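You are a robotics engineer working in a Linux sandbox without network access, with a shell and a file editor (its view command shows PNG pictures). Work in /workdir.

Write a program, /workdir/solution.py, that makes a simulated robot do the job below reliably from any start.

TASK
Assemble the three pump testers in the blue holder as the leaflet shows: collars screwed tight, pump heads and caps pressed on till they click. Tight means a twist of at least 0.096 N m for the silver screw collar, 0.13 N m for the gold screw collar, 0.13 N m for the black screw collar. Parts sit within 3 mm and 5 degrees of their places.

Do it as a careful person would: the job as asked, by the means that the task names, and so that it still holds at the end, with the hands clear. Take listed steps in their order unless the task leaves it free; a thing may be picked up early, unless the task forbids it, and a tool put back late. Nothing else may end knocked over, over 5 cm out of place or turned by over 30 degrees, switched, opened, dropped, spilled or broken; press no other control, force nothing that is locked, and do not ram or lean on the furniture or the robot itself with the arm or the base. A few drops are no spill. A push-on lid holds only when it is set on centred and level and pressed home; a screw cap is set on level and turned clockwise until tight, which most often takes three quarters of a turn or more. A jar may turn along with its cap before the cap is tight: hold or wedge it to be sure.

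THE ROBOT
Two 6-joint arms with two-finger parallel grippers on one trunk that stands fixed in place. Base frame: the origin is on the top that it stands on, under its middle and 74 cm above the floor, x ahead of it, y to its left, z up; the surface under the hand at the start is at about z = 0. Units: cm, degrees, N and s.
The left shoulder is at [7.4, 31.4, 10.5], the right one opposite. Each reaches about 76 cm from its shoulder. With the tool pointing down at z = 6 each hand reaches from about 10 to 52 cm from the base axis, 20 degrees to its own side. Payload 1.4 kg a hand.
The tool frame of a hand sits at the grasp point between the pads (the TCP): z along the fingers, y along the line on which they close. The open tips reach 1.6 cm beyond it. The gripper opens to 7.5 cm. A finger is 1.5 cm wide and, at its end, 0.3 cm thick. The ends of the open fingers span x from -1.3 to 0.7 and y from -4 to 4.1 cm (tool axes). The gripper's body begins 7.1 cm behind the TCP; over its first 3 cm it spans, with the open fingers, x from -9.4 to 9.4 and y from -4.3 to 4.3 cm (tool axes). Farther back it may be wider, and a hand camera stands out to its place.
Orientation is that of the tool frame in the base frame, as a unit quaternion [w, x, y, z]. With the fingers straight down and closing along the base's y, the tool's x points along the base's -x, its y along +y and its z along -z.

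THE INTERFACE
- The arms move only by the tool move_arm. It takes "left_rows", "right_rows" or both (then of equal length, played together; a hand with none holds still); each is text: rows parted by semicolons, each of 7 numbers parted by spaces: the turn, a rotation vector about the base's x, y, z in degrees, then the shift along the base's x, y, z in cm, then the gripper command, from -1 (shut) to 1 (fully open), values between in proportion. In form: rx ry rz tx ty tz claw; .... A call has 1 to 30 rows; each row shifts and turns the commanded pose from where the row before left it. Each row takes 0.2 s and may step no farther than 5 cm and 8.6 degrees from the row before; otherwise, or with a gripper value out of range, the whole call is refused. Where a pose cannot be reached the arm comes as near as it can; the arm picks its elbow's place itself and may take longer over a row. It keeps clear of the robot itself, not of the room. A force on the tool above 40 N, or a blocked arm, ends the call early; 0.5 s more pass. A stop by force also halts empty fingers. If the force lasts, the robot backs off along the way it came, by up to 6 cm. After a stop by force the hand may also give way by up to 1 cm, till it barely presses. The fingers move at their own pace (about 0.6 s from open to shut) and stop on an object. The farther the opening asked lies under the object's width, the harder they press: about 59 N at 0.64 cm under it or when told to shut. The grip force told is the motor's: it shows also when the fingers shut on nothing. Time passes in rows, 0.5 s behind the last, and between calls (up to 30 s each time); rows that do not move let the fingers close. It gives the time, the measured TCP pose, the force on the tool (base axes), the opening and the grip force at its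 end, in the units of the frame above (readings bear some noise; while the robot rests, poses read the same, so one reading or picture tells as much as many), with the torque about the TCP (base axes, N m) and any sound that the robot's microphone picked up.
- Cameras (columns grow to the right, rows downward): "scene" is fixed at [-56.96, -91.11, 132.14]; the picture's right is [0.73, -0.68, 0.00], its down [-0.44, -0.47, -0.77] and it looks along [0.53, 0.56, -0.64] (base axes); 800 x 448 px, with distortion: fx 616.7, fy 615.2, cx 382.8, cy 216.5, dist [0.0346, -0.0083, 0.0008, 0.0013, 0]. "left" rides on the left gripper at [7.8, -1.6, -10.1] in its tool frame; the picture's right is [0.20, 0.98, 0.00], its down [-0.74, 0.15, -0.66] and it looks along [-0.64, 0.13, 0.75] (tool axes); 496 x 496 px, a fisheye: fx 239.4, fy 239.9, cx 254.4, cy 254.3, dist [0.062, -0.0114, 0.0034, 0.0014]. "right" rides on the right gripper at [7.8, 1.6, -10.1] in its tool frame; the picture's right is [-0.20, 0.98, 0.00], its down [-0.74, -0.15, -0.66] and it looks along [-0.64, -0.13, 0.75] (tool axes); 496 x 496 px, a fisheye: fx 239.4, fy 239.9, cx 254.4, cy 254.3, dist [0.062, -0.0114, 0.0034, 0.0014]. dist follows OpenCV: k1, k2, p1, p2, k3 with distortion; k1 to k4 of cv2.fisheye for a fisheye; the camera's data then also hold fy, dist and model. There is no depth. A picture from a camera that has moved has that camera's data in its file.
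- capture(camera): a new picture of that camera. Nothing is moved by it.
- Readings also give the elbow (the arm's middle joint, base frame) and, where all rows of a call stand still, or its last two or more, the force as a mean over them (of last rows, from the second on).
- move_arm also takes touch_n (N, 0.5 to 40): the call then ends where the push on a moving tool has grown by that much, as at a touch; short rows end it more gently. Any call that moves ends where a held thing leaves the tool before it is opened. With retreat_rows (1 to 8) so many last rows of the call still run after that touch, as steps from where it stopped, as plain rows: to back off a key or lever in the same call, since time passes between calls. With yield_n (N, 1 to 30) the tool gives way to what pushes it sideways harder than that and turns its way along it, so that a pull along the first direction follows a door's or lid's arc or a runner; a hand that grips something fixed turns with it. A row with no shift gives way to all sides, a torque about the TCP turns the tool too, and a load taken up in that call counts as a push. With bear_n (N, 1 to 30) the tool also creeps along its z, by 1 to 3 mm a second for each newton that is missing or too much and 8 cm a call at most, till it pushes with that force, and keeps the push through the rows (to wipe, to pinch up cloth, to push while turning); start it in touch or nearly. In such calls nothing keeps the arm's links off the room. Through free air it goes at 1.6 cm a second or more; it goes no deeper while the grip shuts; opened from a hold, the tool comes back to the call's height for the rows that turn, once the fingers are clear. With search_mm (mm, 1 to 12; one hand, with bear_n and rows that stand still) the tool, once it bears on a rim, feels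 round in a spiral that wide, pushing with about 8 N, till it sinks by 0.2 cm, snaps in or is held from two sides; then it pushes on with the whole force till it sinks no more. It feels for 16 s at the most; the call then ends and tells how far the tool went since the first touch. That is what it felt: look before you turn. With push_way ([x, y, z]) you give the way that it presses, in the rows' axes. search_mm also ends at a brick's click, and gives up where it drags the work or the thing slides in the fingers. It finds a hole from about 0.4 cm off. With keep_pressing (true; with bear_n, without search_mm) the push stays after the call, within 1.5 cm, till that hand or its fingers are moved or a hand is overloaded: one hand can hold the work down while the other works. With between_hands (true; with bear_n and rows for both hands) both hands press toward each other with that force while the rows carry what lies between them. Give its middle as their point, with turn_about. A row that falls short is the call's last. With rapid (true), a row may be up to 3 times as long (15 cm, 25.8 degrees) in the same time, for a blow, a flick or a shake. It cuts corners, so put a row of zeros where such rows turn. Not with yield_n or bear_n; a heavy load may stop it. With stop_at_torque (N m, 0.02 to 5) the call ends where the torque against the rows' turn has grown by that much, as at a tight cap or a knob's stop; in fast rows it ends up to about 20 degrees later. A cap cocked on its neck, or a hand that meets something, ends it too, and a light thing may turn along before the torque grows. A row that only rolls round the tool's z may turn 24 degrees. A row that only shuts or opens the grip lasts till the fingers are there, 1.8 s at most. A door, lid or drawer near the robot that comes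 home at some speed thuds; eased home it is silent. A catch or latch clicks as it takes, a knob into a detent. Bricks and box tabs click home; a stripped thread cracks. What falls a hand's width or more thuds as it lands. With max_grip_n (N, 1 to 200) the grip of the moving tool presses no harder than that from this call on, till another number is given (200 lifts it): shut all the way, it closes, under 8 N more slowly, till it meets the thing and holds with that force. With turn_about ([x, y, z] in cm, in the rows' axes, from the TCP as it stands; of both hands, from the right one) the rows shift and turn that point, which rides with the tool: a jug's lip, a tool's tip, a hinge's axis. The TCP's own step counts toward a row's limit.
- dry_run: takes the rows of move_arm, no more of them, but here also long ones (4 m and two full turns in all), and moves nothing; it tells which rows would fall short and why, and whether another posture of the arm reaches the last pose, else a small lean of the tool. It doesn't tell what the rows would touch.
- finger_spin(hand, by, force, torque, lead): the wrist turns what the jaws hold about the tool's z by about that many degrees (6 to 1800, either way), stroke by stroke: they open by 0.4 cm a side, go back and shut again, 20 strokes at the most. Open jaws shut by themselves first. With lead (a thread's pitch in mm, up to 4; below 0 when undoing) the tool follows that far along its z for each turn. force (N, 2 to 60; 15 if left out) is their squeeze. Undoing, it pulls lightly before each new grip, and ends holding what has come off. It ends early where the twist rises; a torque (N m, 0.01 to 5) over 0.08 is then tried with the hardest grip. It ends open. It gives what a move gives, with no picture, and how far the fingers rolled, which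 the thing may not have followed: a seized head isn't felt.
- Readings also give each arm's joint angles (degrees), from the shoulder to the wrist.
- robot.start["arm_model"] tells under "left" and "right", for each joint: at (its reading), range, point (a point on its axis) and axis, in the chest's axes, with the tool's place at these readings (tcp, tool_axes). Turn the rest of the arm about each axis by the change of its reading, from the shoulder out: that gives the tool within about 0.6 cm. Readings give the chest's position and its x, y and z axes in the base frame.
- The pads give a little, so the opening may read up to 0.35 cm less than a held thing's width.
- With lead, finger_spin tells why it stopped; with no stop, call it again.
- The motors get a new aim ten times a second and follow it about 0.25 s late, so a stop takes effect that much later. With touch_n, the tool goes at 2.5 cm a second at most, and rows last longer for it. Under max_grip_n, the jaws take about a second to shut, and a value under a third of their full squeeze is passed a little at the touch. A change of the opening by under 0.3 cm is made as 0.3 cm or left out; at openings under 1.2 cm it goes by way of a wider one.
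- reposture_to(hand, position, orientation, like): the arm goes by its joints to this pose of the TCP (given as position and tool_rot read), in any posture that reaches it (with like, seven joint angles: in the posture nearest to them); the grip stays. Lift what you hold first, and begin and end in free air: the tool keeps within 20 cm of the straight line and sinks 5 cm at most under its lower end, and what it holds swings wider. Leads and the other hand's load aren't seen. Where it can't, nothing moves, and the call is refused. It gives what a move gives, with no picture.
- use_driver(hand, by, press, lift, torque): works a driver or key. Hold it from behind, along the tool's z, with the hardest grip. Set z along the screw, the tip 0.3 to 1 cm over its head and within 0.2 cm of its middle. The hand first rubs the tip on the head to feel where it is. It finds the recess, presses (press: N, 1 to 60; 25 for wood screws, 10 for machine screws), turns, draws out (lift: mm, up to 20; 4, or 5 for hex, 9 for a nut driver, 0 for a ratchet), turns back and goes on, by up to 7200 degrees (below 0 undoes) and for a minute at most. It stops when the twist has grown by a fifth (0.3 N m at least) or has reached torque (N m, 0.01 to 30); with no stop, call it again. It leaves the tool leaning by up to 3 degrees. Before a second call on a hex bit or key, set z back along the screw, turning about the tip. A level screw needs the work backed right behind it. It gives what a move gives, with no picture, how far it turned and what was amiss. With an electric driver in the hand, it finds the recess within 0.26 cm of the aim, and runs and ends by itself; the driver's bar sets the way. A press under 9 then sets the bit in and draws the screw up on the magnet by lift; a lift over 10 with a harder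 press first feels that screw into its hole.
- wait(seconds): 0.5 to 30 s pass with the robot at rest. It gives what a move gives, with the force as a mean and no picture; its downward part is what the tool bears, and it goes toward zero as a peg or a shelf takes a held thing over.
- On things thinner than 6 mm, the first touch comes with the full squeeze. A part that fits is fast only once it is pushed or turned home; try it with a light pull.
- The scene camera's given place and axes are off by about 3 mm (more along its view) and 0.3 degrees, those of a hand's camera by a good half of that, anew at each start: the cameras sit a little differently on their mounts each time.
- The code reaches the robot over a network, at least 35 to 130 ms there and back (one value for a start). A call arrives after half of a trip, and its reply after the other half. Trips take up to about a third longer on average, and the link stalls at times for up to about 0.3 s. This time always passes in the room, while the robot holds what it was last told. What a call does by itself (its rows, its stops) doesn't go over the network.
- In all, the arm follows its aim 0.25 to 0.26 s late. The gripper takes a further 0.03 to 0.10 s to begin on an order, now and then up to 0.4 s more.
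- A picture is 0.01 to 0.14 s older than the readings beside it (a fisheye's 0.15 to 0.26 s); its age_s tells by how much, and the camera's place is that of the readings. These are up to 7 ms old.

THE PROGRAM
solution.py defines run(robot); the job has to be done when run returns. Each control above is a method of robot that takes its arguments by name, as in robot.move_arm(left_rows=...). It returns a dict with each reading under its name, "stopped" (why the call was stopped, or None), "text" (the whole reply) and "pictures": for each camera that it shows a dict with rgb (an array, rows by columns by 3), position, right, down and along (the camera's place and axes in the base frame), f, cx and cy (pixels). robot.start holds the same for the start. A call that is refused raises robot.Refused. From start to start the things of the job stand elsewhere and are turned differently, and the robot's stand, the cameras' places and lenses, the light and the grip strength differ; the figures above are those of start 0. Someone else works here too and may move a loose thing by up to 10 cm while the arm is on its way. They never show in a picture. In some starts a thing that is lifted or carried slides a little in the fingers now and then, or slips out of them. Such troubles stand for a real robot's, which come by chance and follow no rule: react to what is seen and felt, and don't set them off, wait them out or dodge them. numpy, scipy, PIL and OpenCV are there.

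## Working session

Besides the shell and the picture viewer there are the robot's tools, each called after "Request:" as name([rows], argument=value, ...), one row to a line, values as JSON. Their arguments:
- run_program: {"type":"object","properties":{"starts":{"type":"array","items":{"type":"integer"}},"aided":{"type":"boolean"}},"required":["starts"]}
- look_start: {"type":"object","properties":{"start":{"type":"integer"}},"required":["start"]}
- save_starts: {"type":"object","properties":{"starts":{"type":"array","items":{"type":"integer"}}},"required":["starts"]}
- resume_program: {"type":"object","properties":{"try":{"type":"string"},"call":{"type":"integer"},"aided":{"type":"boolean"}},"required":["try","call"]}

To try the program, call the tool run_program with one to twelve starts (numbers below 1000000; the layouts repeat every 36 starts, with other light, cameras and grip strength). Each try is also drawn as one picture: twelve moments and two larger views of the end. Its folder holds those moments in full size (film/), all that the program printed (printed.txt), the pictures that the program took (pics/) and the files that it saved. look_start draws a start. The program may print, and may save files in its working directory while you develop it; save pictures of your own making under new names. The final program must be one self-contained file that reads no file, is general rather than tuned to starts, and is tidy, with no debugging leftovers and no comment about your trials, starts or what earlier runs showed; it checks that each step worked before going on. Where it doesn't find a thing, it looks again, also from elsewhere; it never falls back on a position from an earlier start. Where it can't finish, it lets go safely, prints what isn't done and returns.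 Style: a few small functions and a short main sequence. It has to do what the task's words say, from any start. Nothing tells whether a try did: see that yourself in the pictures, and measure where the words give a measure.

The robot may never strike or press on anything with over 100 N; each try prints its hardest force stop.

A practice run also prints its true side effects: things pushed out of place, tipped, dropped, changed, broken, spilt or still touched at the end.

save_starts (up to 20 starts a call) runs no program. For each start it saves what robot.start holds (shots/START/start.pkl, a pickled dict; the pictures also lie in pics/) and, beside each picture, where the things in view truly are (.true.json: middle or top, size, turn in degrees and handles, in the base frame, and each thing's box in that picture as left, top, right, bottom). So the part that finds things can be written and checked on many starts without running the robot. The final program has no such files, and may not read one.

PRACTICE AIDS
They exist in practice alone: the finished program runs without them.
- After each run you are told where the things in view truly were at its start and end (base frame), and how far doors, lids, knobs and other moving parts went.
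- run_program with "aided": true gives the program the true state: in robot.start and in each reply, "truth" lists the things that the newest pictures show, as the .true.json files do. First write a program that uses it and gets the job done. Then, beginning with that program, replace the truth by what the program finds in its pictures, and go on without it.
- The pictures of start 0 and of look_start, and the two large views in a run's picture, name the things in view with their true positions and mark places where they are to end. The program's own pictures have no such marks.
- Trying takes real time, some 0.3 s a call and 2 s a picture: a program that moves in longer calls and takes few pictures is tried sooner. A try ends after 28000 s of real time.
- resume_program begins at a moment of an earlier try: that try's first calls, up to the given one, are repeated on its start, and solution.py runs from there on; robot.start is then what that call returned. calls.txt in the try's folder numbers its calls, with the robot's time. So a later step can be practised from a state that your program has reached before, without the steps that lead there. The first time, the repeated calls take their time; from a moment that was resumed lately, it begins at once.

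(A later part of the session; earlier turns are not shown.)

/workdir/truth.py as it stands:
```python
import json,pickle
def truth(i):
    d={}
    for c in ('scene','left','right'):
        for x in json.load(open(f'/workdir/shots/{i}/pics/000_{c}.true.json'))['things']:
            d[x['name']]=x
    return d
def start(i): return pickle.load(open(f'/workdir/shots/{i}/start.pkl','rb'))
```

```bash
cd /workdir && cat src/b_arm.py; cat tr.py
```

```text
# ---------------------------------------------------------------- one arm

# A calibration holds the joints' zero and scale errors, their sag per N m, the turn and the
# shift of the camera on its mount, and the shift of the shoulder.
CALIBRATION_MEAN = np.r_[np.zeros(12), vec(0.05, 0.2, 0.2, 0.6) * DEG, np.zeros(9)]
CALIBRATION_SIGMA = np.r_[[2.5 * DEG] * 6, 0.002, 0.008, [0.004] * 3, 0.002, vec(0.05, 0.15, 0.3, 0.4) * DEG,
                          [0.2 * DEG] * 3, [0.16] * 3, 0.8, 0.4, 0.5]
FULL_OPENING = 7.5
GRIP = vec(0, 0, 0.9)  # the point between the fingertips that holds a part
STIFFNESS = vec(80, 80, 80, 10, 10, 10)  # N m per radian
LEVERS = vec(36, 34, 30, 20, 20, 13)  # about how many cm the hand moves per radian
SIGNS = grid([1], *[(1, -1)] * 5)
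PRESSES = range(6, 43, 3)
FADE = (2.4, 2.05, 1.7, 1.4, 1.15, 0.9, 0.7, 0)  # how a tremor dies away, in units of the friction


def friction(q):
    """How far friction can keep each joint from its aim."""
    return (vec(0.28, 0.3, 0.3, 0.65, 0.54, 0.43) + 0.065 * np.r_[0, np.abs(gravity(q)[:2]), 0, 0, 0]) * DEG


class Arm:
    """Moves one arm through true tool poses, which its calibration links to the motors' angles."""

    def __init__(self, robot, name):
        self.robot, self.name, self.side = robot, name, SIDE[name]
        self.nominal, self.calibration = vec(6, 30 * self.side, 10.5), CALIBRATION_MEAN.copy()
        self.opening, self.part, self.held, self.held_width = FULL_OPENING, None, None, 0.0
        self.bias, self.doubt, self.clicked, self.adrift = np.zeros(6), 1.0, False, False
        self.read(robot.start)
        self.aim = self.motors.copy()
        p, R = forward(self.nominal, self.motors)
        lens = View(robot.start["pictures"][name])
        self.mount = R.T @ (lens.t - p), R.T @ lens.R

    def read(self, reply):
        """Takes a reply's readings; the tool's pose refines the coarsely rounded joint angles."""
        self.reply, self.width = reply, reply[self.name + "_width"]
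        self.clicked |= bool(re.search("snap|click", str(reply.get("heard"))))
        self.force = np.array(reply[self.name + "_contact_force"])
        self.moment = np.array(reply[self.name + "_moment"])
        q = np.delete(reply[self.name + "_joint angles"], 2) * DEG
        if self.side > 0:
            q = q * vec(-1, 1, 1, 1, -1, -1) + vec(0, 0, 0, 0, np.pi, 0)
        J = jacobian(q)[:3]
        miss = reply[self.name + "_position"] - forward(self.nominal, q)[0]
        self.motors = q + J.T @ np.linalg.solve(J @ J.T + 400 * np.eye(3), miss)

    @property
    def shoulder(self):
        return self.nominal + self.calibration[22:]

    @staticmethod
    def error(q, calibration):
        sag = gravity(q) * calibration[12:16]
        return calibration[:6] + (q - (LOWEST + HIGHEST) / 2) * calibration[6:12] + sag @ np.eye(6)[1:5]

    @property
    def is_parked(self):
        return np.abs(self.joints() - parked(self.side)).max() < 8 * DEG

    def joints(self):
        return self.motors + self.error(self.motors, self.calibration)

    def pose(self):
        return forward(self.shoulder, self.joints())

    def to_motors(self, q):
        return q - self.error(q - self.error(q, self.calibration), self.calibration)

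    def camera_mount(self, calibration=None):
        calibration = self.calibration if calibration is None else calibration
        return self.mount[0] + calibration[19:22], self.mount[1] @ exp(calibration[16:19])

    def camera(self, motors, calibration):
        p, R = forward(self.nominal + calibration[22:], motors + self.error(motors, calibration))
        t, M = self.camera_mount(calibration)
        return R @ M, p + R @ t

    def look(self):
        self.read(self.robot.wait(seconds=0.5))
        view = View(self.robot.capture(camera=self.name)["pictures"][self.name])
        view.arm, view.motors, view.width, view.edges = self, self.motors, self.width, []
        view.R, view.t = self.camera(self.motors, self.calibration)
        return view

    def hold(self, part):
        """Notes how a part sits in the fingers now; `held` is a copy of it in the tool's frame."""
        p, R = self.pose()
        self.part, self.held, self.held_width = part, part.placed(-p @ R, R.T), self.width

    def bringing(self, goal, height=0.0):
        """The tool's pose that brings the held part to a height above a goal."""
        R = goal.R @ self.held.R.T
        return goal.p - R @ self.held.p + height * UP, R

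    @property
    def tip(self):
        return self.held.p if self.part else GRIP

    @property
    def span(self):
        return max(self.opening, self.width)

    def clearance(self, q, solids):
        """How far postures keep the arm, with what it holds, from the solids and from the controller's limits."""
        hand = np.vstack([hand_balls(self.side, self.span)] + ([self.held.balls()] if self.part else []))
        return np.minimum(clearance(self.shoulder, q, hand, solids), 1.3 * allowed_room(self.side, self.to_motors(q), self.span))

    def slack(self, q):
        """How far postures stay from the joints' ends and from the stretched elbow (radians)."""
        motors = self.to_motors(q)
        slack = np.minimum(motors - LOWEST, HIGHEST - motors).min(-1)
        return np.nan_to_num(np.minimum(slack, motors[..., 2] - 32 * DEG), nan=-1) - 1.5 * DEG

    def strength(self, q, opening):
        """How hard postures can press down before their aims lie where the controller does not follow them."""
        motors, bearing, able, strength = self.to_motors(q), self.bearing(q, 1), True, np.zeros(len(q))
        for force in PRESSES:
            aims = motors + self.bias + force * bearing
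            able &= norm(forward(self.nominal, aims)[0] - forward(self.nominal, motors)[0]) < 10.8
            able &= (np.minimum(aims - LOWEST, HIGHEST - aims).min(-1) > -2 * DEG) & (allowed_room(self.side, aims, opening) > 0)
            strength[able] = force
        return strength

    def send(self, aims, **options):
        """Plays motor aims as rows; tells whether the arm was stopped."""
        stopped = any(self.call(aims[i:i + 30], options) for i in range(0, len(aims), 30))
        if part := self.part:
            part.go(self.held.placed(*self.pose()))
            if self.width < self.held_width - 0.4:
                self.part = None
                raise part.lost("slipped out of the fingers", fell=True)
        return stopped

    def rows(self, aims, opening):
        """The steps from the present aim through more aims, and the argument that tells them to the robot."""
        p, R = forward(self.nominal, np.vstack([self.aim, aims]))
        steps = np.c_[log(R[1:] @ R[:-1].transpose(0, 2, 1)) / DEG, np.diff(p, axis=0)]
        claw = np.clip(2 * opening / FULL_OPENING - 1, -1, 1)
        return steps, {self.name + "_rows": ";".join(" ".join(f"{v:.4f}" for v in (*step, claw)) for step in steps)}

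    def barred(self, aims, opening):
        """The numbers of the aims at which a dry run has the arm meet the robot itself."""
        tight = np.argsort(allowed_room(self.side, aims, opening))[:16]
        tried = np.unique(np.r_[tight, np.linspace(0, len(aims) - 1, 14).astype(int)]) if len(aims) > 30 else np.arange(len(aims))
        try:
            text = self.robot.dry_run(**self.rows(aims[tried], opening)[1])["text"]
        except self.robot.Refused:
            return []
        short = re.search(r"short: row ([\d, ]+)[^(]*\([^)]*would meet", text)
        return [tried[int(k) - 1] for k in re.findall(r"\d+", short[1])] if short else []

    def call(self, aims, options):
        """Makes one call of rows, and keeps track of where it leaves the motors' aim."""
        path, (steps, rows) = np.vstack([self.aim, aims]), self.rows(aims, self.opening)
        try:
            self.read(self.robot.move_arm(**rows, **options))
        except self.robot.Refused as refusal:
            raise Trouble(f"a move was refused: {refusal}") from refusal
        self.aim = self.motors + self.bias if self.reply["stopped"] else path[-1]
        if short := re.search(r"out of reach.*row (\d+):.*by ([\d.]+) cm and ([\d.]+) deg", self.reply["text"]):
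            k, shift, angle = int(short[1]), float(short[2]), float(short[3])
            lack = (shift + 0.2 * angle) / (norm(steps[k - 1, 3:]) + 0.2 * norm(steps[k - 1, :3]) + 1e-9)
            self.aim = path[k] + min(lack, 1) * (path[k - 1] - path[k])
        stopped = bool(short or self.reply["stopped"])
        self.adrift |= stopped or allowed_room(self.side, path, self.span).min() < 0.4
        return stopped

    def play(self, aims, pace=3.5, rest=1):
        """Runs through motor aims in rows no longer than `pace` cm, then rests."""
        path = np.vstack([self.aim, aims])
        p, R = forward(self.shoulder, path)
        turns = norm(log(R[1:] @ R[:-1].transpose(0, 2, 1))) / DEG
        effort = np.maximum(norm(np.diff(p, axis=0)) / pace, turns / min(7.5, 3 * pace))
        along = np.r_[0, np.cumsum(effort + 1e-9)]
        marks = np.linspace(0, along[-1], int(np.ceil(along[-1])) + 1)[1:]
        rows = np.array([np.interp(marks, along, joint) for joint in path.T]).T
        return self.send(np.vstack([rows] + [path[-1]] * rest))

    def swing(self, q):
        """Goes to motor angles by a straight line in the joints."""
        return self.play(np.linspace(self.aim, q, 40)[1:])

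    def bearing(self, q, force):
        """How far the aims have to lie off for the tip to press down."""
        return -force / 100 * jacobian(q, self.tip)[..., 2, :] / STIFFNESS

    def aims_to(self, p, R, pace, force):
        """Motor aims along a straight line to a true pose, where the tip presses down with a force."""
        q = self.to_motors(inverse(self.shoulder, p, R))
        if np.isfinite(q).all():
            (p0, p1), (R0, R1) = forward(self.nominal, np.array([self.aim, q + self.bias + self.bearing(q, force)]))
            rows = int(max(norm(p1 - p0) / pace, norm(log(R1 @ R0.T)) / (2 * DEG))) + 1
            s = np.linspace(0, 1, rows + 1)[1:, None]
            q = inverse(self.nominal, p0 + s * (p1 - p0), exp(s * log(R1 @ R0.T)) @ R0)
        if np.isnan(q).any():
            raise Trouble("a straight move leaves the arm's reach")
        return np.clip(q, LOWEST, HIGHEST)

    def tremble(self, aims, fade):
        """Plays aims with a tremor on them, which frees the joints from their friction."""
        J, tremors = jacobian(aims[-1], self.tip), SIGNS * friction(aims[-1])
        tremor = tremors[np.argmin(norm(tremors @ J.T * vec(1, 1, 1, 6, 6, 6)))]
        tremor *= min(1, 1.3 * DEG / norm(J[3:] @ tremor))
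        swing = np.r_[[2.0] * len(aims), fade]
        swing[1::2] *= -1
        for share in (1, 0.5, 0.2):
            path = np.clip(np.vstack([aims] + [aims[-1]] * len(fade)) + share * swing[:, None] * tremor, LOWEST, HIGHEST)
            if allowed_room(self.side, path, self.span).min() > 1.2 or not self.barred(path, self.opening):
                break
        return self.send(path)

    def line(self, p, R, pace=0.9, force=0.0, fade=FADE):
        return self.tremble(self.aims_to(p, R, pace, force), fade)

    def push(self, p, R, force):
        return self.send(self.aims_to(p, R, 0.9, force))

    def orbit(self, axis, p, R, start, end, force=0.0):
        """Takes the tool, from a pose turned by `start`, round an upright axis through a point."""
        T = turn(2, np.linspace(start, end, int(abs(end - start) / (3 * DEG)) + 3))
        q = self.to_motors(inverse(self.shoulder, axis + T @ (p - axis), T @ R))
        lead = np.tanh(np.gradient(q, axis=0) / abs(end - start) * len(q) * 60) * friction(q[-1])
        aims = q + self.bias + lead + self.bearing(q, force)
        return self.play(np.clip(aims, LOWEST, HIGHEST), 2.5, 0)

    def regain(self):
        """Stops and the controller's limits leave the motors' aim unknown; at rest in free air, the joints show it."""
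        if self.adrift:
            self.tremble(self.aim[None], FADE)
            self.aim, self.bias, self.doubt, self.adrift = self.motors, np.zeros(6), 1.0, False

    def lift(self, height):
        """Goes straight up, as far as the arm reaches."""
        p, R = self.pose()
        places = p + np.linspace(0, height, 9)[:, None] * UP
        places = places[self.slack(inverse(self.shoulder, places, R)) > -DEG]
        if len(places):
            self.line(places[-1], R, fade=[0])
        self.regain()

    def miss(self, p, R):
        """The shift of the tip and the turn that are lacking to a pose of the tool."""
        p0, R0 = self.pose()
        return np.r_[p + R @ self.tip - p0 - R0 @ self.tip, log(R @ R0.T)]

    def settle(self, p, R, within=0.07, tries=4):
        """In free air, brings the tip onto its place, and learns by how much the joints rest off their aims."""
        for _ in range(tries):
            if self.line(p, R):
                break
            miss = self.miss(p, R)
            bias = self.bias + self.doubt * np.clip(np.linalg.solve(jacobian(self.joints(), self.tip), miss), -DEG, DEG)
            self.bias, self.doubt = np.clip(bias, -DEG, DEG), 0.5
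            self.aim = self.aim + self.bias - bias  # more than that means that the aim is not where it was thought
            if norm(miss * vec(1, 1, 0.4, 4, 4, 4)) < within:
                break
        self.adrift |= norm(self.miss(p, R)[:3]) > 0.5

    def grip(self, opening, force=None):
        """Sets the opening; shutting is done with a limit on the force."""
        self.opening, self.part = opening, None if opening else self.part
        self.send([self.aim] * (4 if force else 2), **({"max_grip_n": force} if force else {}))

    def waypoints(self, ends):
        """Postures above two postures and, at random, above the way between them."""
        share = np.r_[[0, 1] * 3, RANDOM.uniform(0, 1, 400)][:, None]
        p, R = forward(self.shoulder, ends[0] + share * (ends[1] - ends[0]))
        p[:6, 2] += (3, 3, 6, 6, 10, 10)
        p[6:] += np.c_[RANDOM.normal(0, 7, (400, 2)), RANDOM.uniform(0, 1, 400) * np.maximum(32 - p[6:, 2], 3)]
        R[6:] = turn(2, RANDOM.normal(0, 0.4, 400)) @ R[6:]
        q = inverse(self.shoulder, p, R)
        q = q[np.isfinite(q).all(1)]
        return np.clip(q, LOWEST + 8 * DEG, HIGHEST - 8 * DEG)

    def route(self, goal, solids, margin):
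        """Motor aims along a free way to a posture, from a lazily checked road map; or None."""
        ends = np.array([self.joints(), goal])
        at_ends = self.clearance(ends, solids)

        def free(q):
            need = [np.maximum(room - 0.3 + 0.25 * norm((q - end) * LEVERS), min(room - 0.05, 0)) for end, room in zip(ends, at_ends)]
            return (upright(q) > lowest) & (self.clearance(q, solids) >= np.minimum(np.minimum(*need), margin))

        def upright(q):
            full = self.part and self.part.kind == "bottle"
            return forward(self.shoulder, q)[1][:, 2] @ self.held.R[:, 2] if full else np.ones(len(q))

        def leg(i, j):
            if (i, j) not in legs:
                steps = np.linspace(nodes[i], nodes[j], int(length[i, j] / 1.2) + 3)[1:]
                legs[i, j] = np.clip(self.to_motors(steps) + self.bias, LOWEST, HIGHEST) if free(steps[:-1]).all() else None
            return legs[i, j]

        lowest = upright(ends).min() - 0.1
        nodes = self.waypoints(ends)
        nodes = np.vstack([ends, nodes[free(nodes)][:80]])
        length, legs, dry_runs = norm((nodes[:, None] - nodes) * LEVERS), {}, 0
        for _ in range(300):
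            before = dijkstra(length + 4 * (length > 0), indices=1, return_predecessors=True)[1]
            if before[0] < 0 or dry_runs > 12:
                break
            way = [(0, before[0])]
            while (i := way[-1][1]) != 1:
                way.append((i, before[i]))
            if not (blocked := next((pair for pair in way if leg(*pair) is None), None)):
                aims, dry_runs = np.vstack([legs[pair] for pair in way]), dry_runs + 1
                if not (barred := self.barred(aims, self.opening)):
                    return aims
                blocked = [pair for pair in way for _ in legs[pair]][barred[0]]
            length[blocked] = length[blocked[::-1]] = 0
        return None

    def travel(self, p, R, solids):
        self.regain()
        for margin in (2.2, 1.3, 0.7):
            aims = self.route(inverse(self.shoulder, p, R), solids, margin)
            if aims is not None:
                self.doubt = 1.0
                if self.play(aims, 3.5 if margin > 2 else 2) and (self.reply["stopped"] or norm(self.miss(p, R)[:3]) > 1.5):
                    raise Trouble(f"the {self.name} arm was stopped on its way")
                return
        raise Trouble(f"no free way for the {self.name} arm")
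"""dev tracing of core"""
import sys,time,pickle,copy,traceback,io
import numpy as np, core, dv, aid
from core import *
np.set_printoptions(linewidth=200,suppress=True,precision=2)
G=dict(cell=None,robot=None,shots=[],out=None)
def P(*a):
    r=G['robot']
    if G['out'] is None: G['out']=open('trace.txt','w')
    print(f'[{r.n} {r.clock:.0f}]',*a,file=G['out'],flush=True)
def B(*a):
    P(*a); print(f'[{G["robot"].n} {G["robot"].clock:.0f}]',*a,flush=True)
def caller(k=2): return sys._getframe(k).f_code.co_name
def off():
    T=G['robot'].truth; c=G['cell']
    if 'off' not in G and 'short dip tube pump' in T and c.leaflet is not None: G['off']=aid.true_holder(T)-c.holder*vec(1,1,0)
    return G.get('off',np.zeros(3))
def terr(part,R=None):
    x=G['robot'].truth.get(aid.name(part))
    if not x or part.p is None: return ''
    d=np.array(x['centre'])-off()-part.middle
    s=f'T-B {d}'
    if R is not None: s+=f' (along {d@unit(np.cross(UP,R[:,1])):.2f} across {d@R[:,1]:.2f})'
    return s+f' tilt {x["tilt"]}/{np.degrees(np.arccos(np.clip(part.R[2,2],-1,1))):.0f}'+(' OLD' if x['n']<G['robot'].n-1 else '')
def wrap(owner,name,after=None,before=None):
    if 'db' in sys.modules: return
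    f=getattr(owner,name)
    def g(*a,**k):
        c=caller()
        if before: before(c,*a,**k)
        r=f(*a,**k)
        if after: after(c,r,*a,**k)
        return r
    setattr(owner,name,g)
def light(cell):
    c=copy.copy(cell); c.views=[]; b=io.BytesIO(); dv.P(b).dump(c); return b.getvalue()
def a_look(c,v,arm):
    v.n=G['robot'].n
    G['shots'].append(dict(n=v.n,caller=c,cell=light(G['cell']),arm=arm.name,view={k:x for k,x in v.__dict__.items() if k not in('rgb','arm')},truth=copy.deepcopy(G['robot'].truth),off=off(),part=G.get('part')))
    P('look',c,arm.name)
wrap(Arm,'look',a_look)
FIT=core.fit
def a_fit(c,r,part,view,ranges,steps,hiding=()):
    if c in('orient',) or not hasattr(view,'n'): return
    R=view.arm.pose()[1]; d=r[0].middle-part.middle
    P(f'  fit {c} {part} score {r[1]:.2f} paint {paint_fit(r[0],view):.2f} moved {d} rot {log(r[0].R@part.R.T)/DEG}',terr(r[0],R))
wrap(core,'fit',a_fit)
wrap(core,'orient',lambda c,r,cell,part,views:part.kind in('bottle','cap') and P(f'  orient {part} {part.sureness:.1f}'))
wrap(Arm,'settle',lambda c,r,arm,p,R,*a:P(f'   settle {c} {p} miss {arm.miss(p,R)[:3]} rot {arm.miss(p,R)[3:]/DEG} lines {G.pop("lines",0)} bias {arm.bias/DEG}'))
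def a_line(c,r,arm,p,R,pace=0,force=0,*a,**k):
    if c=='settle': G['lines']=G.get('lines',0)+1
    elif c!='lower': P(f'   line {c} {p} f {force} miss {arm.miss(p,R)[:3]} rot {arm.miss(p,R)[3:]/DEG} F {arm.force} w {arm.width}',arm.reply.get('heard',''))
wrap(Arm,'line',a_line)
wrap(Arm,'push',lambda c,r,arm,p,R,force:P(f'   push {c} f {force} at {arm.pose()[0]} miss {arm.miss(p,R)[:3]} rot {arm.miss(p,R)[3:]/DEG} F {arm.force} w {arm.width}',arm.reply.get('heard','')))
wrap(Arm,'travel',lambda c,r,arm,p,R,s:P(f'   travel {arm.name} {p} miss {arm.miss(p,R)[:3]} q {arm.motors/DEG}'))
wrap(Arm,'grip',lambda c,r,arm,*a:P(f'   grip {c} {a} w {arm.width} f {arm.reply[arm.name+"_finger_force"]}'))
def a_orbit(c,r,arm,axis,p,R,a,b,force=0,**o):
    T=turn(2,b); m=arm.miss(axis+T@(p-axis),T@R)
    P(f'    orbit {b/DEG:.0f} lag {(arm.aim-arm.motors-arm.bias)[5]*10:.2f} Mz {arm.moment[2]:.2f} miss {m[:3]} rot {m[3:]/DEG} F {arm.force} w {arm.width}')
wrap(Arm,'orbit',a_orbit)
def a_seen(c,r,cell,view,part):
    e=core.fit_holder(cell,view,np.repeat([0.3*DEG,0.2],3))[1]
    R=view.arm.pose()[1]; L=np.array([unit(np.cross(UP,R[:,1])),R[:,1],UP]); extra=''
    if 0:
        b=[x for x in cell.parts if x.kind=='bottle' and x.tester is part.tester][0]; b=b.placed(r.p-part.p,np.eye(3))
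        f,sc=FIT(b,view,[sideways(0.4*L[0]),sideways(0.4*L[1])],(9,9),cell.furniture()+[s for x in cell.parts if x.tester is part.tester and x.kind==part.kind for s in x.solids()])
        extra=f'bottlefit {L@(f.p-b.p)} {sc:.2f}'
    G['as_seen']=r
    P(f'  as_seen {c} shift {L@(r.p-part.p)} edges {len(e)}',extra)
wrap(core,'as_seen',a_seen)
def b_pick(c,cell,part,m):
    G['part']=cell.parts.index(part); G['hops']=0; G['t']=G['robot'].clock
    n=G['robot'].n; dv.save(dict(cell=light(cell),n=n,truth=G['robot'].truth,off=off()),f'ck_{n}.pkl'); save()
    P(f'PICK {part} {m.arm.name} at {part.middle} grasp {part.grasps().index(m.grasp)} pitch {m.pitch/DEG:.0f} spin {m.spin/DEG:.0f} score {m.score:.2f}','RELAY '+str(m.goal.middle) if m.goal.on_table else '',terr(part))
wrap(core,'pick',before=b_pick)
def rel(arm):
    part=arm.part; x=G['robot'].truth.get(aid.name(part))
    if not x: return ''
    R=arm.pose()[1]; L=np.array([unit(np.cross(UP,R[:,1])),R[:,1],UP])
    return f'TRUE {L@(np.array(x["centre"])-off()-part.seated(G["cell"]).middle)} tilt {x["tilt"]}'+(' OLD' if x['n']<G['robot'].n-1 else '')
def off_of(arm,goal):
    R=arm.pose()[1]; d=arm.part.p-goal.p
    return np.array([unit(np.cross(UP,R[:,1])),R[:,1],UP])@d
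def a_peck(c,r,arm,goal,gate,drop):
    d=off_of(arm,goal); ok=d[2]<gate-drop/2; G['hops']+=not ok
    P(f'  PECK {goal} gate {gate:.2f} -> {d[2]-gate:.2f} {ok} at {off_of(arm,G["seen"])[:2]}',rel(arm))
wrap(core,'peck',a_peck)
wrap(core,'feel_in',before=lambda c,cell,arm,goal,*a:G.update(seen=goal))
def a_gauge(c,r,cell,arm,goal):
    G['e']=(r.p-G['as_seen'].p)[2]; P(f'  GAUGE {goal} e {G["e"]:.2f}',rel(arm))
wrap(core,'gauge',a_gauge)
wrap(core,'stack_lean',lambda c,r,cell,view,goal,seen:P('  lean',hand_axes(view.arm,goal)@r/DEG))
wrap(Arm,'regain',before=lambda c,arm:arm.adrift and P('   REGAIN',c,(arm.aim-arm.motors-arm.bias)/DEG))
wrap(core,'press',before=lambda c,arm,part:P('  PRESS strength',arm.strength(arm.joints()[None],arm.width)))
def a_insert(c,r,cell,arm,goal):
    G['sum']=G.get('sum',[])+['!']*(not r)
    P(f'  INSERTED {goal} {r} {arm.name} e {G.pop("e",0):.2f} at {off_of(arm,G["as_seen"])} hops {G["hops"]}',rel(arm))
wrap(core,'goes_in',a_insert)
wrap(core,"lower",lambda c,r,arm,goal,floor,*a:P(f'   lower {c} -> {r:.2f} at {off_of(arm,goal)} F {arm.force}',rel(arm)))
wrap(core,'measure_hold',lambda c,r,cell,arm,part,b:P(f'  HOLD {part} held {arm.held.p}',terr(part,arm.pose()[1])))
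wrap(core,'has_slid',lambda c,r,cell,arm,**k:P('  SLID' if r else '  still',c,arm.part,terr(arm.part,arm.pose()[1])))
def a_coax(c,r,arm,goal,gate,drop):
    G['coax']=G.get('coax',0)+1; P(f'  COAX {goal} gate {gate:.2f} -> {r[1]:.2f} {r[1]>drop/2} at {off_of(arm,G["seen"])[:2]}',rel(arm))
wrap(core,'coax',a_coax)
wrap(core,'leave',lambda c,r,cell,part,move:r<1 and P('  leave',part,r,move.index))
def a_seat(c,r,cell,arm,part):
    P(f'DONE {part} hops {G["hops"]} time {G["robot"].clock-G["t"]:.0f}',terr(part))
    G.setdefault('sum',[]).append(f'{part.tester.bottle[0]}{part.kind[:2]}{G["hops"]}')
wrap(core,'seat',a_seat)
wrap(core,'search',before=lambda c,cell,part:P('SEARCH',part),after=lambda c,r,cell,part:P('FOUND',part,part.middle,terr(part)))
def a_explore(c,r,cell):
    P('holder',cell.holder,'off',off(),'leaflet',cell.leaflet,len(cell.views))
    for p in cell.parts: P('  ',p,None if p.p is None else p.middle,terr(p),'%.1f'%p.sureness)
wrap(core,'explore',a_explore)
wrap(Cell,'__init__',lambda c,r,cell,robot:G.update(cell=cell))
class Abort(Exception): pass
def cprint(*a):
    B(*a); G['troubles']=G.get('troubles',0)+a[0].startswith('Trying')
    if G['troubles']>G.get('most',9) or G['robot'].clock>3400: raise Abort
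if 'db' not in sys.modules: core.print=cprint
def save(): pickle.dump(G['shots'],open('shots.pkl','wb'))
def guard(f):
    def run(robot):
        robot=G['robot']=dv.Spy(robot); robot.say=P; t=time.process_time()
        try: f(robot)
        except Abort: B('DEV ABORT')
        except Exception: traceback.print_exc(file=sys.stdout)
        finally: dv.dump(robot); save(); B(*G.get('sum',[]),'cpu %.0f'%(time.process_time()-t))
    return run
def unlight(b,robot=None):
    class U(pickle.Unpickler):
        def persistent_load(s,i): return robot
    return U(io.BytesIO(b)).load()
def resume(path,robot):
    d=dv.load(path); robot.n=d['n']; robot.truth=d['truth']; G['off']=d['off']; G['cell']=unlight(d['cell'],robot); return G['cell']
```

```bash
cd /workdir && cat src/g_skills.py
```

```text
# ---------------------------------------------------------------- taking a part

SQUEEZE = {"bottle": 35, "pump": 45, "collar": 55, "head": 55, "cap": 15}
FLANGED = ("pump", "collar")
SLIDES = grid(np.arange(-8, 9) * 0.075, (-0.08, 0, 0.08), np.arange(-38, 15) * 0.075)  # along the pads, across them, up
SLIDE_PROOF = {"bottle": 0.13, "pump": 0.08, "collar": 0.1, "cap": 0.13}  # how much better a slide has to fit a picture


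def locate(cell, part, view):
    """Corrects a part's place from a close picture; tells whether the picture shows it."""
    hiding = cell.furniture() + cell.part_solids([part])
    reach = 1.5 if part.on_table else 0.7
    ranges, steps, guesses = [reach * MOTIONS[0], reach * MOTIONS[1]], [25, 25], [part]
    if part.kind == "bottle" or abs(part.R[2, 2]) < 0.5:
        ranges, steps = ranges + [20 * DEG * MOTIONS[5]], steps + [9]
        if part.kind == "head":  # from afar, a lying head looks much the same whichever way it points
            guesses += [part.moved(angle * DEG * MOTIONS[5]) for angle in (-45, 45, 90)]
    seen, score = max((fit(guess, view, ranges, steps, hiding) for guess in guesses), key=lambda found: found[1])
    if score + 0.45 * paint_fit(seen, view, hiding if part.on_table else ()) < 0.36:
        return False
    part.go(seen)
    orient(cell, part, [view])
    return True


def hover(cell, part, move, height):
    """Takes the open fingers over a part; gives the tool's pose for the grasp."""
    p, R = tool_pose(part, move.grasp, move.spin, move.pitch)
    cell.tried.append((str(part), move.arm, p, R))
    move.arm.opening = move.grasp.width + PLAY
    cell.go(move.arm, p + height * UP, R)
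    return p, R


def approach(cell, part, move):
    """Brings the open fingers round a part; gives the picture from just above, and whether it showed the part."""
    arm, height = move.arm, min(part.rise, 5)
    planned = hover(cell, part, move, height)
    view = arm.look()
    if not (seen := locate(cell, part, view)) and part.on_table:
        raise part.lost("is not where it was")
    p, R = tool_pose(part, move.grasp, move.spin, move.pitch)
    if norm(p - planned[0]) > 1.2 or norm(log(R @ planned[1].T)) > 15 * DEG:
        raise Trouble(f"the {part} lies otherwise than thought")
    arm.settle(p + height * UP, R, 0.3, 2)
    arm.settle(p, R, 0.12, 5)
    if norm(arm.miss(p, R)[:3] / vec(0.45, 0.45, 0.8)) > 1:
        raise Trouble(f"the fingers are held up on their way to the {part}")
    return view, seen


def measure_hold(cell, arm, part, before):
    """Sees how a part sits in the fingers; the picture from before the grasp helps to tell the depth."""
    view = arm.look()
    p, R = arm.pose()
    level, across = unit(np.cross(UP, R[:, 1])), R[:, 1]
    centred = part.moved(sideways(across * ((p - part.middle) @ across)))
    seen, score = fit(centred, view, [sideways(0.45 * level), sideways(0.12 * across)], (13, 3), cell.furniture())
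    seen = seen if score > 0.12 else centred
    along = (seen.p - centred.p) @ level
    slopes = [ray @ level / ray[2] for ray in p + R @ GRIP - [before.t, view.t]]
    best, up = np.linalg.lstsq([[1, -slopes[0]], [1, -slopes[1]], [0, 0.75]], [0, along, 0], rcond=None)[0]
    part.go(seen.moved(sideways((best - along) * level + up * UP)))
    arm.hold(part)


def pick(cell, part, move):
    """Grips a part and lifts it clear."""
    arm, rise = move.arm, part.rise
    view, seen = approach(cell, part, move)
    across = tool_pose(part, move.grasp, move.spin, move.pitch)[1][:, 1]
    arm.grip(0, SQUEEZE[part.kind])
    if part.kind in FLANGED and part.R[2, 2] > 0.9 and not (part.engaged or move.grasp.roll) and arm.width > move.grasp.width:
        arm.grip(move.grasp.width + PLAY)  # they are on its flange, so it stands higher up the line of sight than thought
        part.go(part.moved(sideways(0.4 * (view.t - part.p) / (view.t - part.p)[2])))
        arm.settle(*tool_pose(part, move.grasp, move.spin, move.pitch), 0.12, 3)
        arm.grip(0, SQUEEZE[part.kind])
    if not -0.5 < arm.width - move.grasp.width < (0.45 if part.engaged or move.grasp.roll else 0.2):
        raise Trouble(f"the fingers do not hold the {part}") if seen else part.lost("is gone", fell=True)
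    if not part.engaged:
        part.go(part.moved(np.r_[0, 0, 0, np.cross(across, arm.pose()[1][:, 1])]))
        measure_hold(cell, arm, part, view)
        arm.lift(rise)


def has_slid(cell, arm, refit=False):
    """Sees whether the part has slid or swung in the fingers, and notes it if so. They hide too much of a head."""
    if (part := arm.part).kind == "head":
        return False
    view, (p, R), hiding = arm.look(), arm.pose(), cell.part_solids([part])
    shifts = SLIDES @ [unit(np.cross(UP, R[:, 1])), R[:, 1], UP]
    scores = edge_fit(part, view, shifts @ MOTIONS[:3], hiding) - 0.1 * np.minimum(norm(shifts), 1) ** 2
    seen, gain = part.moved(sideways(shifts[scores.argmax()])), scores.max() - scores[norm(shifts) < 0.25].max()
    slid = gain > SLIDE_PROOF[part.kind] and (part.kind != "bottle" or norm(seen.p - part.p) > 0.45)
    if scores.max() < 0.2:
        tilts = np.arange(-50, 51, 2.5)[:, None] * DEG * R[:, 1]
        swings = np.c_[(exp(tilts) - np.eye(3)) @ (part.middle - p - R @ GRIP), tilts]
        swings = np.vstack([swings + z * MOTIONS[2] for z in np.arange(-1.2, 0.7, 0.1)])
        if (scores := edge_fit(part, view, swings, hiding)).max() > 0.3:
            seen, slid = part.moved(swings[scores.argmax()]), True
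    if slid or refit and scores.max() > 0.2:
        part.go(seen)
        arm.hold(part)
    return slid


# ---------------------------------------------------------------- seating a part

REST = {"bottle": 0, "pump": 0, "collar": 0.6, "head": 0.1, "cap": 0.1}  # above its seat, before it is fastened
OVERHANG = {"bottle": 0.08, "collar": -0.08, "head": 0.07, "cap": 0.22}  # toward the camera, beyond where it seems to be
OFFSETS = 0.04 * grid(range(-30, 31), range(-20, 21)).reshape(61, 41, 2)  # of a seat from where it is seen: along, across
FIRM_SQUEEZE = 36
SCREWING_SQUEEZE = 21  # the fingers slip before the thread can come to harm


def as_seen(cell, view, part):
    """A part that is fixed to the holder, moved to where a picture shows the holder to be."""
    nudge, edges = fit_holder(cell, view, np.repeat([0.3 * DEG, 0.2], 3))
    Rc, t = nudged(view, nudge * (len(edges) > 25))
    return Part(part.kind, part.tester, view.t + view.R @ Rc.T @ (part.p - t), part.R)


def stack_lean(cell, view, goal, seen):
    """How the parts below a goal lean in their pocket: the shift for each cm above the holder."""
    leans = grid(*[np.linspace(-4, 4, 33) * DEG] * 2, [0])
    turns, pivot = np.cross(UP, leans), seen.p + (HOLDER_TOP - goal.p[2]) * UP
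    scores = -0.02 * (norm(leans) / (2 * DEG)) ** 2
    for part in cell.parts:
        if part.tester is goal.tester and part.done:
            shifted = part.placed(seen.p - goal.p, np.eye(3))
            motions = np.c_[np.cross(turns, shifted.middle - pivot), turns]
            scores += edge_fit(shifted, view, motions, cell.furniture() + cell.part_solids([part]))
    return leans[scores.argmax()]


def carry(cell, arm, goal):
    """Takes the held part over a goal; gives the goal, spun to suit the hold."""
    for _ in range(3):
        score, spun = placing(cell, arm, goal)
        if score <= 0:
            raise Trouble(f"no room to put the {goal} down as it is held")
        cell.go(arm, *arm.bringing(spun, goal.rise))
        if not has_slid(cell, arm, refit=goal.kind == "bottle"):
            return spun
    raise Trouble(f"the {goal} does not stay still in the fingers")


def height_over(arm, goal):
    return (arm.part.p - goal.p)[2]


def lower(arm, goal, floor, steps=(0.6,)):
    """Lowers the held part over a goal till it rests on something or gets to a floor; gives its height."""
    for step in steps:
        height, before = height_over(arm, goal), np.inf
        while floor < height < before - 0.25:
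            arm.line(*arm.bringing(goal, max(height - step, floor - step / 2)), 0.25, 0, FADE[4:])
            height, before = height_over(arm, goal), height
    return height


def hand_axes(arm, goal):
    """The level directions, over a goal, toward the hand's camera and along the line on which the fingers close."""
    closing = arm.bringing(goal)[1][:, 1]
    return np.array([np.cross(UP, closing), closing])


def beside(arm, goal, along, across):
    return goal.moved(sideways(vec(along, across) @ hand_axes(arm, goal)))


def room_over(cell, arm, goal, height):
    p, R = arm.bringing(goal, height)
    return hold_room(cell, arm, goal, p[None], R[None], arm.width, 0.5)[0]


def touch_down(cell, arm, goal):
    """Sets the held part on the ledge beside the opening; gives by how much it lands higher than thought."""
    (aside, height), errors = goal.ledge(), []
    way = max((1, -1), key=lambda way: room_over(cell, arm, beside(arm, goal, 0, way * aside), height))
    for more in (0, 0.35, -0.35):
        spot = beside(arm, goal, 0, way * (aside + more))
        arm.settle(*arm.bringing(spot, height + 0.9), 0.15, 3)
        errors.append(lower(arm, spot, height - 1, (0.6, 1)) - height)
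        arm.line(*arm.bringing(spot, height + max(errors[-1], 0) + 0.6), fade=[0])
        if errors[-1] > -0.5:
            break
    return max(errors) * (abs(max(errors)) < 1)


def gauge(cell, arm, goal):
    """The goal as it is seen from close by and felt. An error in height shows one along the line of sight."""
    height, axes = goal.ledge()[1], hand_axes(arm, goal)
    arm.settle(*arm.bringing(goal, height + 0.9), 0.3, 2)
    view = arm.look()
    seen = as_seen(cell, view, goal)
    lean = axes @ stack_lean(cell, view, goal, seen) * (goal.p[2] + height - HOLDER_TOP)
    seen = beside(arm, seen, *lean * vec(0.45, 1.15))
    error, ray = touch_down(cell, arm, seen), view.t - arm.part.p
    along = 0.75 * np.clip(ray @ axes[0] / max(ray[2], 1), -0.8, 0.8) * np.clip(error, -0.6, 0.6)
    seen = beside(arm, seen.moved(sideways(error * UP)), along - OVERHANG[goal.kind], 0.07 * (goal.kind == "collar"))
    arm.line(*arm.bringing(seen, height + 0.6), fade=[0])
    return seen


def peck(arm, goal, gate, drop):
    """Lowers the held part gently from just above an edge; gives how far it gets past."""
    arm.settle(*arm.bringing(goal, gate + 0.25 + min(drop, 2) / 3), 0.1, 2)
    return gate - lower(arm, goal, gate - 0.7 * drop)


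def coax(arm, goal, gate, drop):
    """Bears lightly on a part that sticks, and nudges it about; gives the last aim, and how far it is past the edge."""
    for nudge in (0, 0), (0.17, 0), (-0.17, 0), (0, 0.17), (0, -0.17):
        aim = beside(arm, goal, *nudge)
        arm.line(*arm.bringing(aim, height_over(arm, goal) - 0.4), 0.25, 2.5, FADE[4:])
        if (depth := gate - height_over(arm, goal) - 0.08) > drop / 2:
            break
    return aim, depth


def offset(arm, goal):
    return hand_axes(arm, goal) @ (arm.part.p - goal.p)


def passing(at, play):
    """For each offset that a seat may have, the chance that a part gets past its edge at a given offset."""
    return 0.9 / (1 + (norm(OFFSETS - at) / play) ** 4)


def feel_in(cell, arm, goal, belief, gate, drop, play):
    """Gets the held part past an edge; gives the goal as it was felt, or None.

    Each try goes where the seat is likeliest to be, and its outcome updates the belief about the seat's offset.
    """
    stalls, drift = [0.0], np.zeros(2)
    for k in range(18):
        spot = OFFSETS.reshape(-1, 2)[cv2.GaussianBlur(belief, (0, 0), 15 * play).argmax()]
        aim, usual = beside(arm, goal, *spot - drift), np.median(stalls)
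        stalls.append(depth := peck(arm, aim, gate, drop))
        at = offset(arm, goal)
        outcome, drift = (1 - passing(at, play)) * (1 - 0.7 * passing(spot, play)), np.clip(drift + 0.4 * (at - spot), -0.3, 0.3)
        if abs(depth) <= drop / 2 and not -0.2 < depth - usual < 0.12 and goal.kind != "pump":
            outcome = 0.5 + passing(at, 1.5 * play) if depth > usual and k else outcome
            aim, depth = coax(arm, aim, gate, drop)
        if goal.kind != "collar" and (depth > drop / 2 or k % 4 == 1) and has_slid(cell, arm) or depth < -drop / 2:
            break
        belief *= passing(offset(arm, goal), play) if depth > drop / 2 else outcome
        if depth > drop / 2:
            return aim
        arm.line(*arm.bringing(aim, gate + 0.25 + min(drop, 2) / 3), fade=[0])
    return None


def goes_in(cell, arm, goal):
    """Lowers the held part into its seat; tells whether it has come to rest there."""
    rest, seen = REST[goal.kind], gauge(cell, arm, goal) if goal.kind != "pump" else None
    belief = (1 + norm(OFFSETS / vec(0.33 if goal.kind == "cap" else 0.24, 0.2)) ** 2) ** -2.0
    for gate in goal.gates():
        if goal.kind == "pump":
            arm.settle(*arm.bringing(goal, gate[0] + 0.9), 0.3, 2)
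            seen = as_seen(cell, arm.look(), goal)
        if not (felt := feel_in(cell, arm, seen, belief, *gate)):
            return False
    if lower(arm, felt, rest - 0.8) > rest + 0.45:
        arm.line(*arm.bringing(felt, rest), 0.5, 8)
    return (-0.09 if goal.kind == "head" else -0.6) < height_over(arm, felt) - rest < 0.9  # a head sinks deeper beside its stem


def insert(cell, arm, goal):
    """Takes the held part to a seat and puts it in, starting afresh from above if it does not go."""
    for _ in range(4 if goal.kind == "pump" else 2):
        spun = carry(cell, arm, goal)
        cell.tried.append((str(goal), arm, *arm.bringing(spun)))
        arm.grip(0, max(SQUEEZE[goal.kind], FIRM_SQUEEZE))
        if goes_in(cell, arm, spun):
            return
        arm.lift(goal.rise - height_over(arm, goal))
    if goal.kind == "head" and arm.part.fell:  # its two ends look alike, so it may have landed the other way up
        arm.part.go(arm.part.moved(np.r_[0, 0, 0, np.pi * arm.part.R[:, 0]]))
        arm.hold(arm.part)
    raise Trouble(f"the {goal} does not go in")


def press(arm, part):
    """Pushes the gripped part down harder and harder, as far as the posture allows, till it clicks."""
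    arm.grip(0, max(SQUEEZE[part.kind], FIRM_SQUEEZE))
    (p, R), most = arm.pose(), arm.strength(arm.joints()[None], arm.width)[0]
    for force in PRESSES:
        if arm.clicked or force > most or norm(arm.force) > 36 or arm.push(vec(*p[:2], arm.pose()[0][2]), R, force):
            break
    if not arm.clicked:
        raise Trouble(f"the {part} does not click")


def stroke(arm, axis, p, R, start, end, twist):
    """Turns the gripped collar clockwise; gives the angle reached, and whether the collar withstands the twist."""
    angle, width, firm, wary = start, arm.width, 0, 0
    while angle > end + DEG and firm < 3 and arm.width > width - 0.3:
        ahead = max(angle - (4 if wary else 20) * DEG, end)
        arm.orbit(axis, p, R, angle, ahead, 2.5)
        angle, lag = ahead, (arm.aim - arm.motors - arm.bias)[5] * STIFFNESS[5]
        wary = 6 if min(lag, arm.moment[2]) > 0.17 else max(wary - 1, 0)
        firm += min(lag, arm.moment[2]) > twist
    return angle, firm >= 2


def screw(cell, arm, collar):
    """Turns the gripped collar, stroke by stroke, till it is tight; a stop that comes early is tried again."""
    (p, R), axis, width = arm.pose(), collar.p, collar.tester.collar
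    angles = np.arange(-240, 241, 5) * DEG
    T = turn(2, angles)
    blocked = angles[hold_room(cell, arm, collar, axis + T @ (p - axis), T @ R, width, 0.6) < 0.4]
    last, first = blocked[blocked < 0].max() + 5 * DEG, blocked[blocked > 0].min() - 5 * DEG
    start, stops, limit = 0.0, 0, collar.turned + 1300 * DEG
    while collar.turned < limit and first - last > 30 * DEG:
        arm.grip(0, SCREWING_SQUEEZE + np.clip(collar.turned - 14.5, 0, 6))
        if not -0.5 < arm.width - width < 0.45:
            raise Trouble(f"the fingers do not hold the {collar}")
        end, tight = stroke(arm, axis, p, R, start, last, 0.1 + 1.4 * collar.tester.twist)
        sunk = 0.3 / (2 * np.pi) * np.diff(np.minimum(collar.turned + vec(0, start - end), 4 * np.pi))[0]
        collar.turned, p, stops = collar.turned + start - end, p - sunk * UP, tight * (stops + 1)
        if stops > (0 if collar.turned > 650 * DEG else 2):
            return
        arm.push(*arm.pose(), 0)
        arm.grip(width + PLAY)
        arm.orbit(axis, p, R, end, start := first)
        arm.settle(axis + turn(2, first) @ (p - axis), turn(2, first) @ R, 0.12, 3)
    collar.turned = 0.0
    raise Trouble(f"the {collar} does not get tight")


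def release(arm, height):
    """Eases off, opens the fingers (wider if the arm may drift) and draws them up."""
    p, R = arm.pose()
    arm.push(p, R, 0)
    arm.grip(min(max(arm.width, 1) + PLAY * (2.5 if arm.adrift else 1), FULL_OPENING))
    if arm.adrift:
        arm.regain()
        arm.line(p, R)
    arm.lift(height)


def shows(cell, part, arm=None, tries=4):
    """Whether a part shows at its place in the holder or the rack, if need be from other sides."""
    for k in range(tries):
        if k or arm is None:
            move = direct_move(cell, part)
            hover(cell, part, move, min(part.rise, 4))
            arm = move.arm
        view = arm.look()
        ranges, hiding = [0.6 * MOTIONS[2], sideways(0.2 * view.R[:, 0])], cell.furniture() + cell.part_solids([part])
        seen, score = fit(as_seen(cell, view, part), view, ranges, (13, 5), hiding)
        if score > 0.26 and score + 0.45 * paint_fit(seen, view) > 0.37:
            return True
    return False


def seat(cell, arm, part):
    """Brings the gripped part to its seat and fastens it there."""
    goal, arm.clicked = part.seated(cell), False
    if not part.engaged:
        insert(cell, arm, goal)
    arm.part, part.engaged = None, True
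    if part.kind == "collar":
        screw(cell, arm, part)
    elif part.kind in PRESSED:
        press(arm, part)
    part.go(goal)
    part.done, cell.leeway = True, LEEWAY
    release(arm, min(part.rise, 4))
    if part.kind not in PRESSED and not shows(cell, part, arm):
        raise part.lost("does not show at its seat", fell=True)


def set_down(cell, arm, spot):
    """Stands or lays the held part on the table, or hangs a pump back in its rack."""
    part = arm.part
    if spot.on_table:
        spot = carry(cell, arm, spot)
        arm.settle(*arm.bringing(spot, 0.6), 0.15, 3)
        lower(arm, spot, -1.5)
        spot = part.resting(part.middle, spot.R)
    else:
        insert(cell, arm, spot)
    release(arm, 4)
    part.go(spot)
```

```bash
cd /workdir && cat runs/038_start98/printed.txt | head -30; grep -n "PICK\|Trying\|Stopping\|SEARCH" runs/038_start98/trace.txt | head -40; grep -c leave runs/038_start98/trace.txt; ls runs/038_start98 | head -50; cat xp.py | head -60
```

```text
[746 1166] Trying again: the fingers are held up on their way to the serum collar.
[1440 1502] Stopping: there is no way to take hold of the serum head.
[1440 1502] Not done: serum head, serum cap, foundation cap, cleanser cap
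[1440 1502] sbo11 fbo0 cbo1 spu0 fpu0 cpu0 fco2 cco3 sco3 fhe0 che0 cpu 237
83:[127 177] PICK serum bottle left at [22.75 -3.33  4.1 ] grasp 0 pitch 15 spin 180 score 0.99  T-B [-0.15  0.    0.  ] tilt 0/0
203:[254 390] PICK foundation bottle left at [11.75 -8.33  4.6 ] grasp 0 pitch 15 spin 90 score 0.99  T-B [ 0.15 -0.1   0.  ] tilt 0/0
242:[295 454] PICK cleanser bottle left at [36.   -4.58  5.3 ] grasp 0 pitch 15 spin 180 score 0.99  T-B [-0.2   0.05  0.  ] tilt 0/0
285:[345 532] PICK serum pump left at [37.23 43.19  8.45] grasp 0 pitch 30 spin 0 score 1.00  T-B [ 0.07 -0.02  0.05] tilt 0/0
326:[393 604] PICK foundation pump left at [37.19 55.19  7.95] grasp 0 pitch 30 spin 0 score 1.00  T-B [ 0.11 -0.02  0.05] tilt 0/0
366:[439 672] PICK cleanser pump left at [37.21 49.19  7.25] grasp 0 pitch 30 spin 0 score 1.00  T-B [ 0.09 -0.02  0.05] tilt 0/0
406:[487 746] PICK foundation collar left at [15.   11.67  0.9 ] grasp 0 pitch 15 spin 0 score 0.99  T-B [-0.  -0.1  0. ] tilt 0/0
516:[597 918] PICK cleanser collar left at [ 16.75 -17.83   0.9 ] grasp 0 pitch 15 spin 218 score 0.99  T-B [ 0.25 -0.1   0.  ] tilt 0/0
639:[736 1145] PICK serum collar left at [ 34.   -15.58   0.9 ] grasp 0 pitch 25 spin 262 score 0.87  T-B [-0.    0.05  0.  ] tilt 0/0
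645:[746 1166] Trying again: the fingers are held up on their way to the serum collar.
648:[748 1171] PICK serum collar left at [ 33.86 -15.86   0.9 ] grasp 0 pitch 25 spin 338 score 0.87  T-B [0.14 0.33 0.  ] tilt 0/0
785:[886 1378] PICK foundation head left at [14.5  46.67  0.8 ] grasp 0 pitch 15 spin 0 score 0.99  T-B [ 0.1 -0.1  0. ] tilt 0/0
841:[930 1434] PICK cleanser head left at [22.25 40.92  0.8 ] grasp 0 pitch 15 spin 0 score 0.99  T-B [0.05 0.05 0.  ] tilt 0/0
1827:[1440 1502] Stopping: there is no way to take hold of the serum head.
488
calls.txt
ck_127.pkl
ck_254.pkl
ck_295.pkl
ck_345.pkl
ck_393.pkl
ck_439.pkl
ck_487.pkl
ck_597.pkl
ck_736.pkl
ck_748.pkl
ck_886.pkl
ck_930.pkl
film
film.png
log.pkl
pics
printed.txt
shots.pkl
solution.py
trace.txt
from core import *
import dv,aid,traceback,sys
from truth import truth
np.set_printoptions(linewidth=200,suppress=True,precision=2)
def show(arm,tag,p=None,R=None):
    P,Q=arm.pose(); r=arm.reply
    print(f'{tag} [{arm.robot.n}] p',P,*(('err',P-p,'rot',log(Q@R.T)/DEG) if p is not None else ()),'aim-m',forward(arm.nominal,arm.aim)[0]-forward(arm.nominal,arm.motors)[0],'F',arm.force,'M',arm.moment,'w',arm.width,r[arm.name+'_finger_force'],flush=True)
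def snap(cell,arm,tag,part=None):
    v=arm.look(); cell.shots.append((tag,cell.robot.n,v))
    x=cell.robot.truth.get(aid.name(part)) if part else None
    print('   snap',tag,cell.robot.n,*((x['centre'],x['yaw'],x['tilt'],x['foot_top_z'],'old' if x['n']!=cell.robot.n else '') if x else ()),flush=True)
    return v
def carried(arm,part,hold):
    p,R=arm.pose(); return p+R@hold[0],R@hold[1]
def xpick(cell,part,move,force,rise):
    arm=move.arm; cell.take_turn(arm)
    p,R=tool_pose(part,(part.p,part.R),move.spin,move.pitch)
    arm.opening=part.hold_width+1.6
    top=max(s[2] for s in part.sections())-part.hold_height+0.7+1 if part.kind!='cap' else 4
    arm.travel(p+UP*top,R,cell.solids(arm)); show(arm,'hover',p+UP*top,R)
    arm.settle(p+UP*top,R); show(arm,'settled',p+UP*top,R); snap(cell,arm,f'{part} over',part)
    arm.line(p+UP*0.3,R); show(arm,'down',p+UP*.3,R)
    arm.settle(p,R); show(arm,'settled',p,R); snap(cell,arm,f'{part} at',part)
    arm.grip(0,force); show(arm,'gripped',p,R); snap(cell,arm,f'{part} gripped',part)
    P,Q=arm.pose(); t=(part.p-P)@Q; t[1]=0; hold=(t,Q.T@part.R)
    b=part.balls(); arm.load=np.c_[b[:,:3]@hold[1].T+hold[0],b[:,3]]; arm.tip=hold[0]
    arm.line(P+UP*rise,Q); show(arm,'lifted',P+UP*rise,Q); snap(cell,arm,f'{part} lifted',part)
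    slipped(cell,arm,part,hold)
    part.p=None
    return hold
def slipped(cell,arm,part,hold):
    x=cell.robot.truth[aid.name(part)]; p,R=carried(arm,part,hold); S=np.array(part.sections()); mid=p+R[:,2]*(S[:,1].min()+S[:,2].max())/2
    d=x['centre']-mid; print('   believed',mid,'truth-believed',d)
    if x['n']==cell.robot.n and abs(d[2])>0.35:
        hold[0][:]+=d@arm.pose()[1]; arm.load[:,:3]+=d@arm.pose()[1]; print('   SLIP'); return True
def goal_pose(part,move,hold):
    R=move.goal[1]@attitude(move.goal_spin,move.pitch)
    return move.goal[0]-R@hold[0],R
def xhover(cell,part,move,hold,up):
    arm=move.arm; p,R=goal_pose(part,move,hold)
    arm.travel(p+UP*(up+0.6),R,cell.solids(arm)); show(arm,'hover',p+UP*(up+.6),R)
    for _ in range(2):
        arm.settle(p+UP*up,R); show(arm,'settled',p+UP*up,R); snap(cell,arm,f'{part} hover',part)
        if not slipped(cell,arm,part,hold): break
        p,R=goal_pose(part,move,hold)
    return p,R
def steps(arm,p,R,zs,free):
    for z in zs:
        m=arm.step(p+UP*z,R,z>free); show(arm,f'z{z:.2f} tipmiss {m}',p+UP*z,R)
def upgrade(cell,robot):
    cell.robot=robot
    for a in cell.arms:
        a.robot=robot; a.upright=getattr(a,'upright',None)
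        if not hasattr(a,'bias'): a.bias,a.friction,a.doubt,a.tip=np.zeros(6),FRICTION.copy(),np.ones(6),np.zeros(3)
def xrelease(cell,part,move,up=4):
    arm=move.arm; arm.grip(part.hold_width+1.6); arm.load=np.zeros((0,4)); arm.tip=np.zeros(3); show(arm,'released'); part.p,part.R=move.goal
    arm.shift(UP*up); show(arm,'up'); snap(cell,arm,f'{part} done',part)
def guard(f):
    def run(robot):
        robot=dv.Spy(robot)
```

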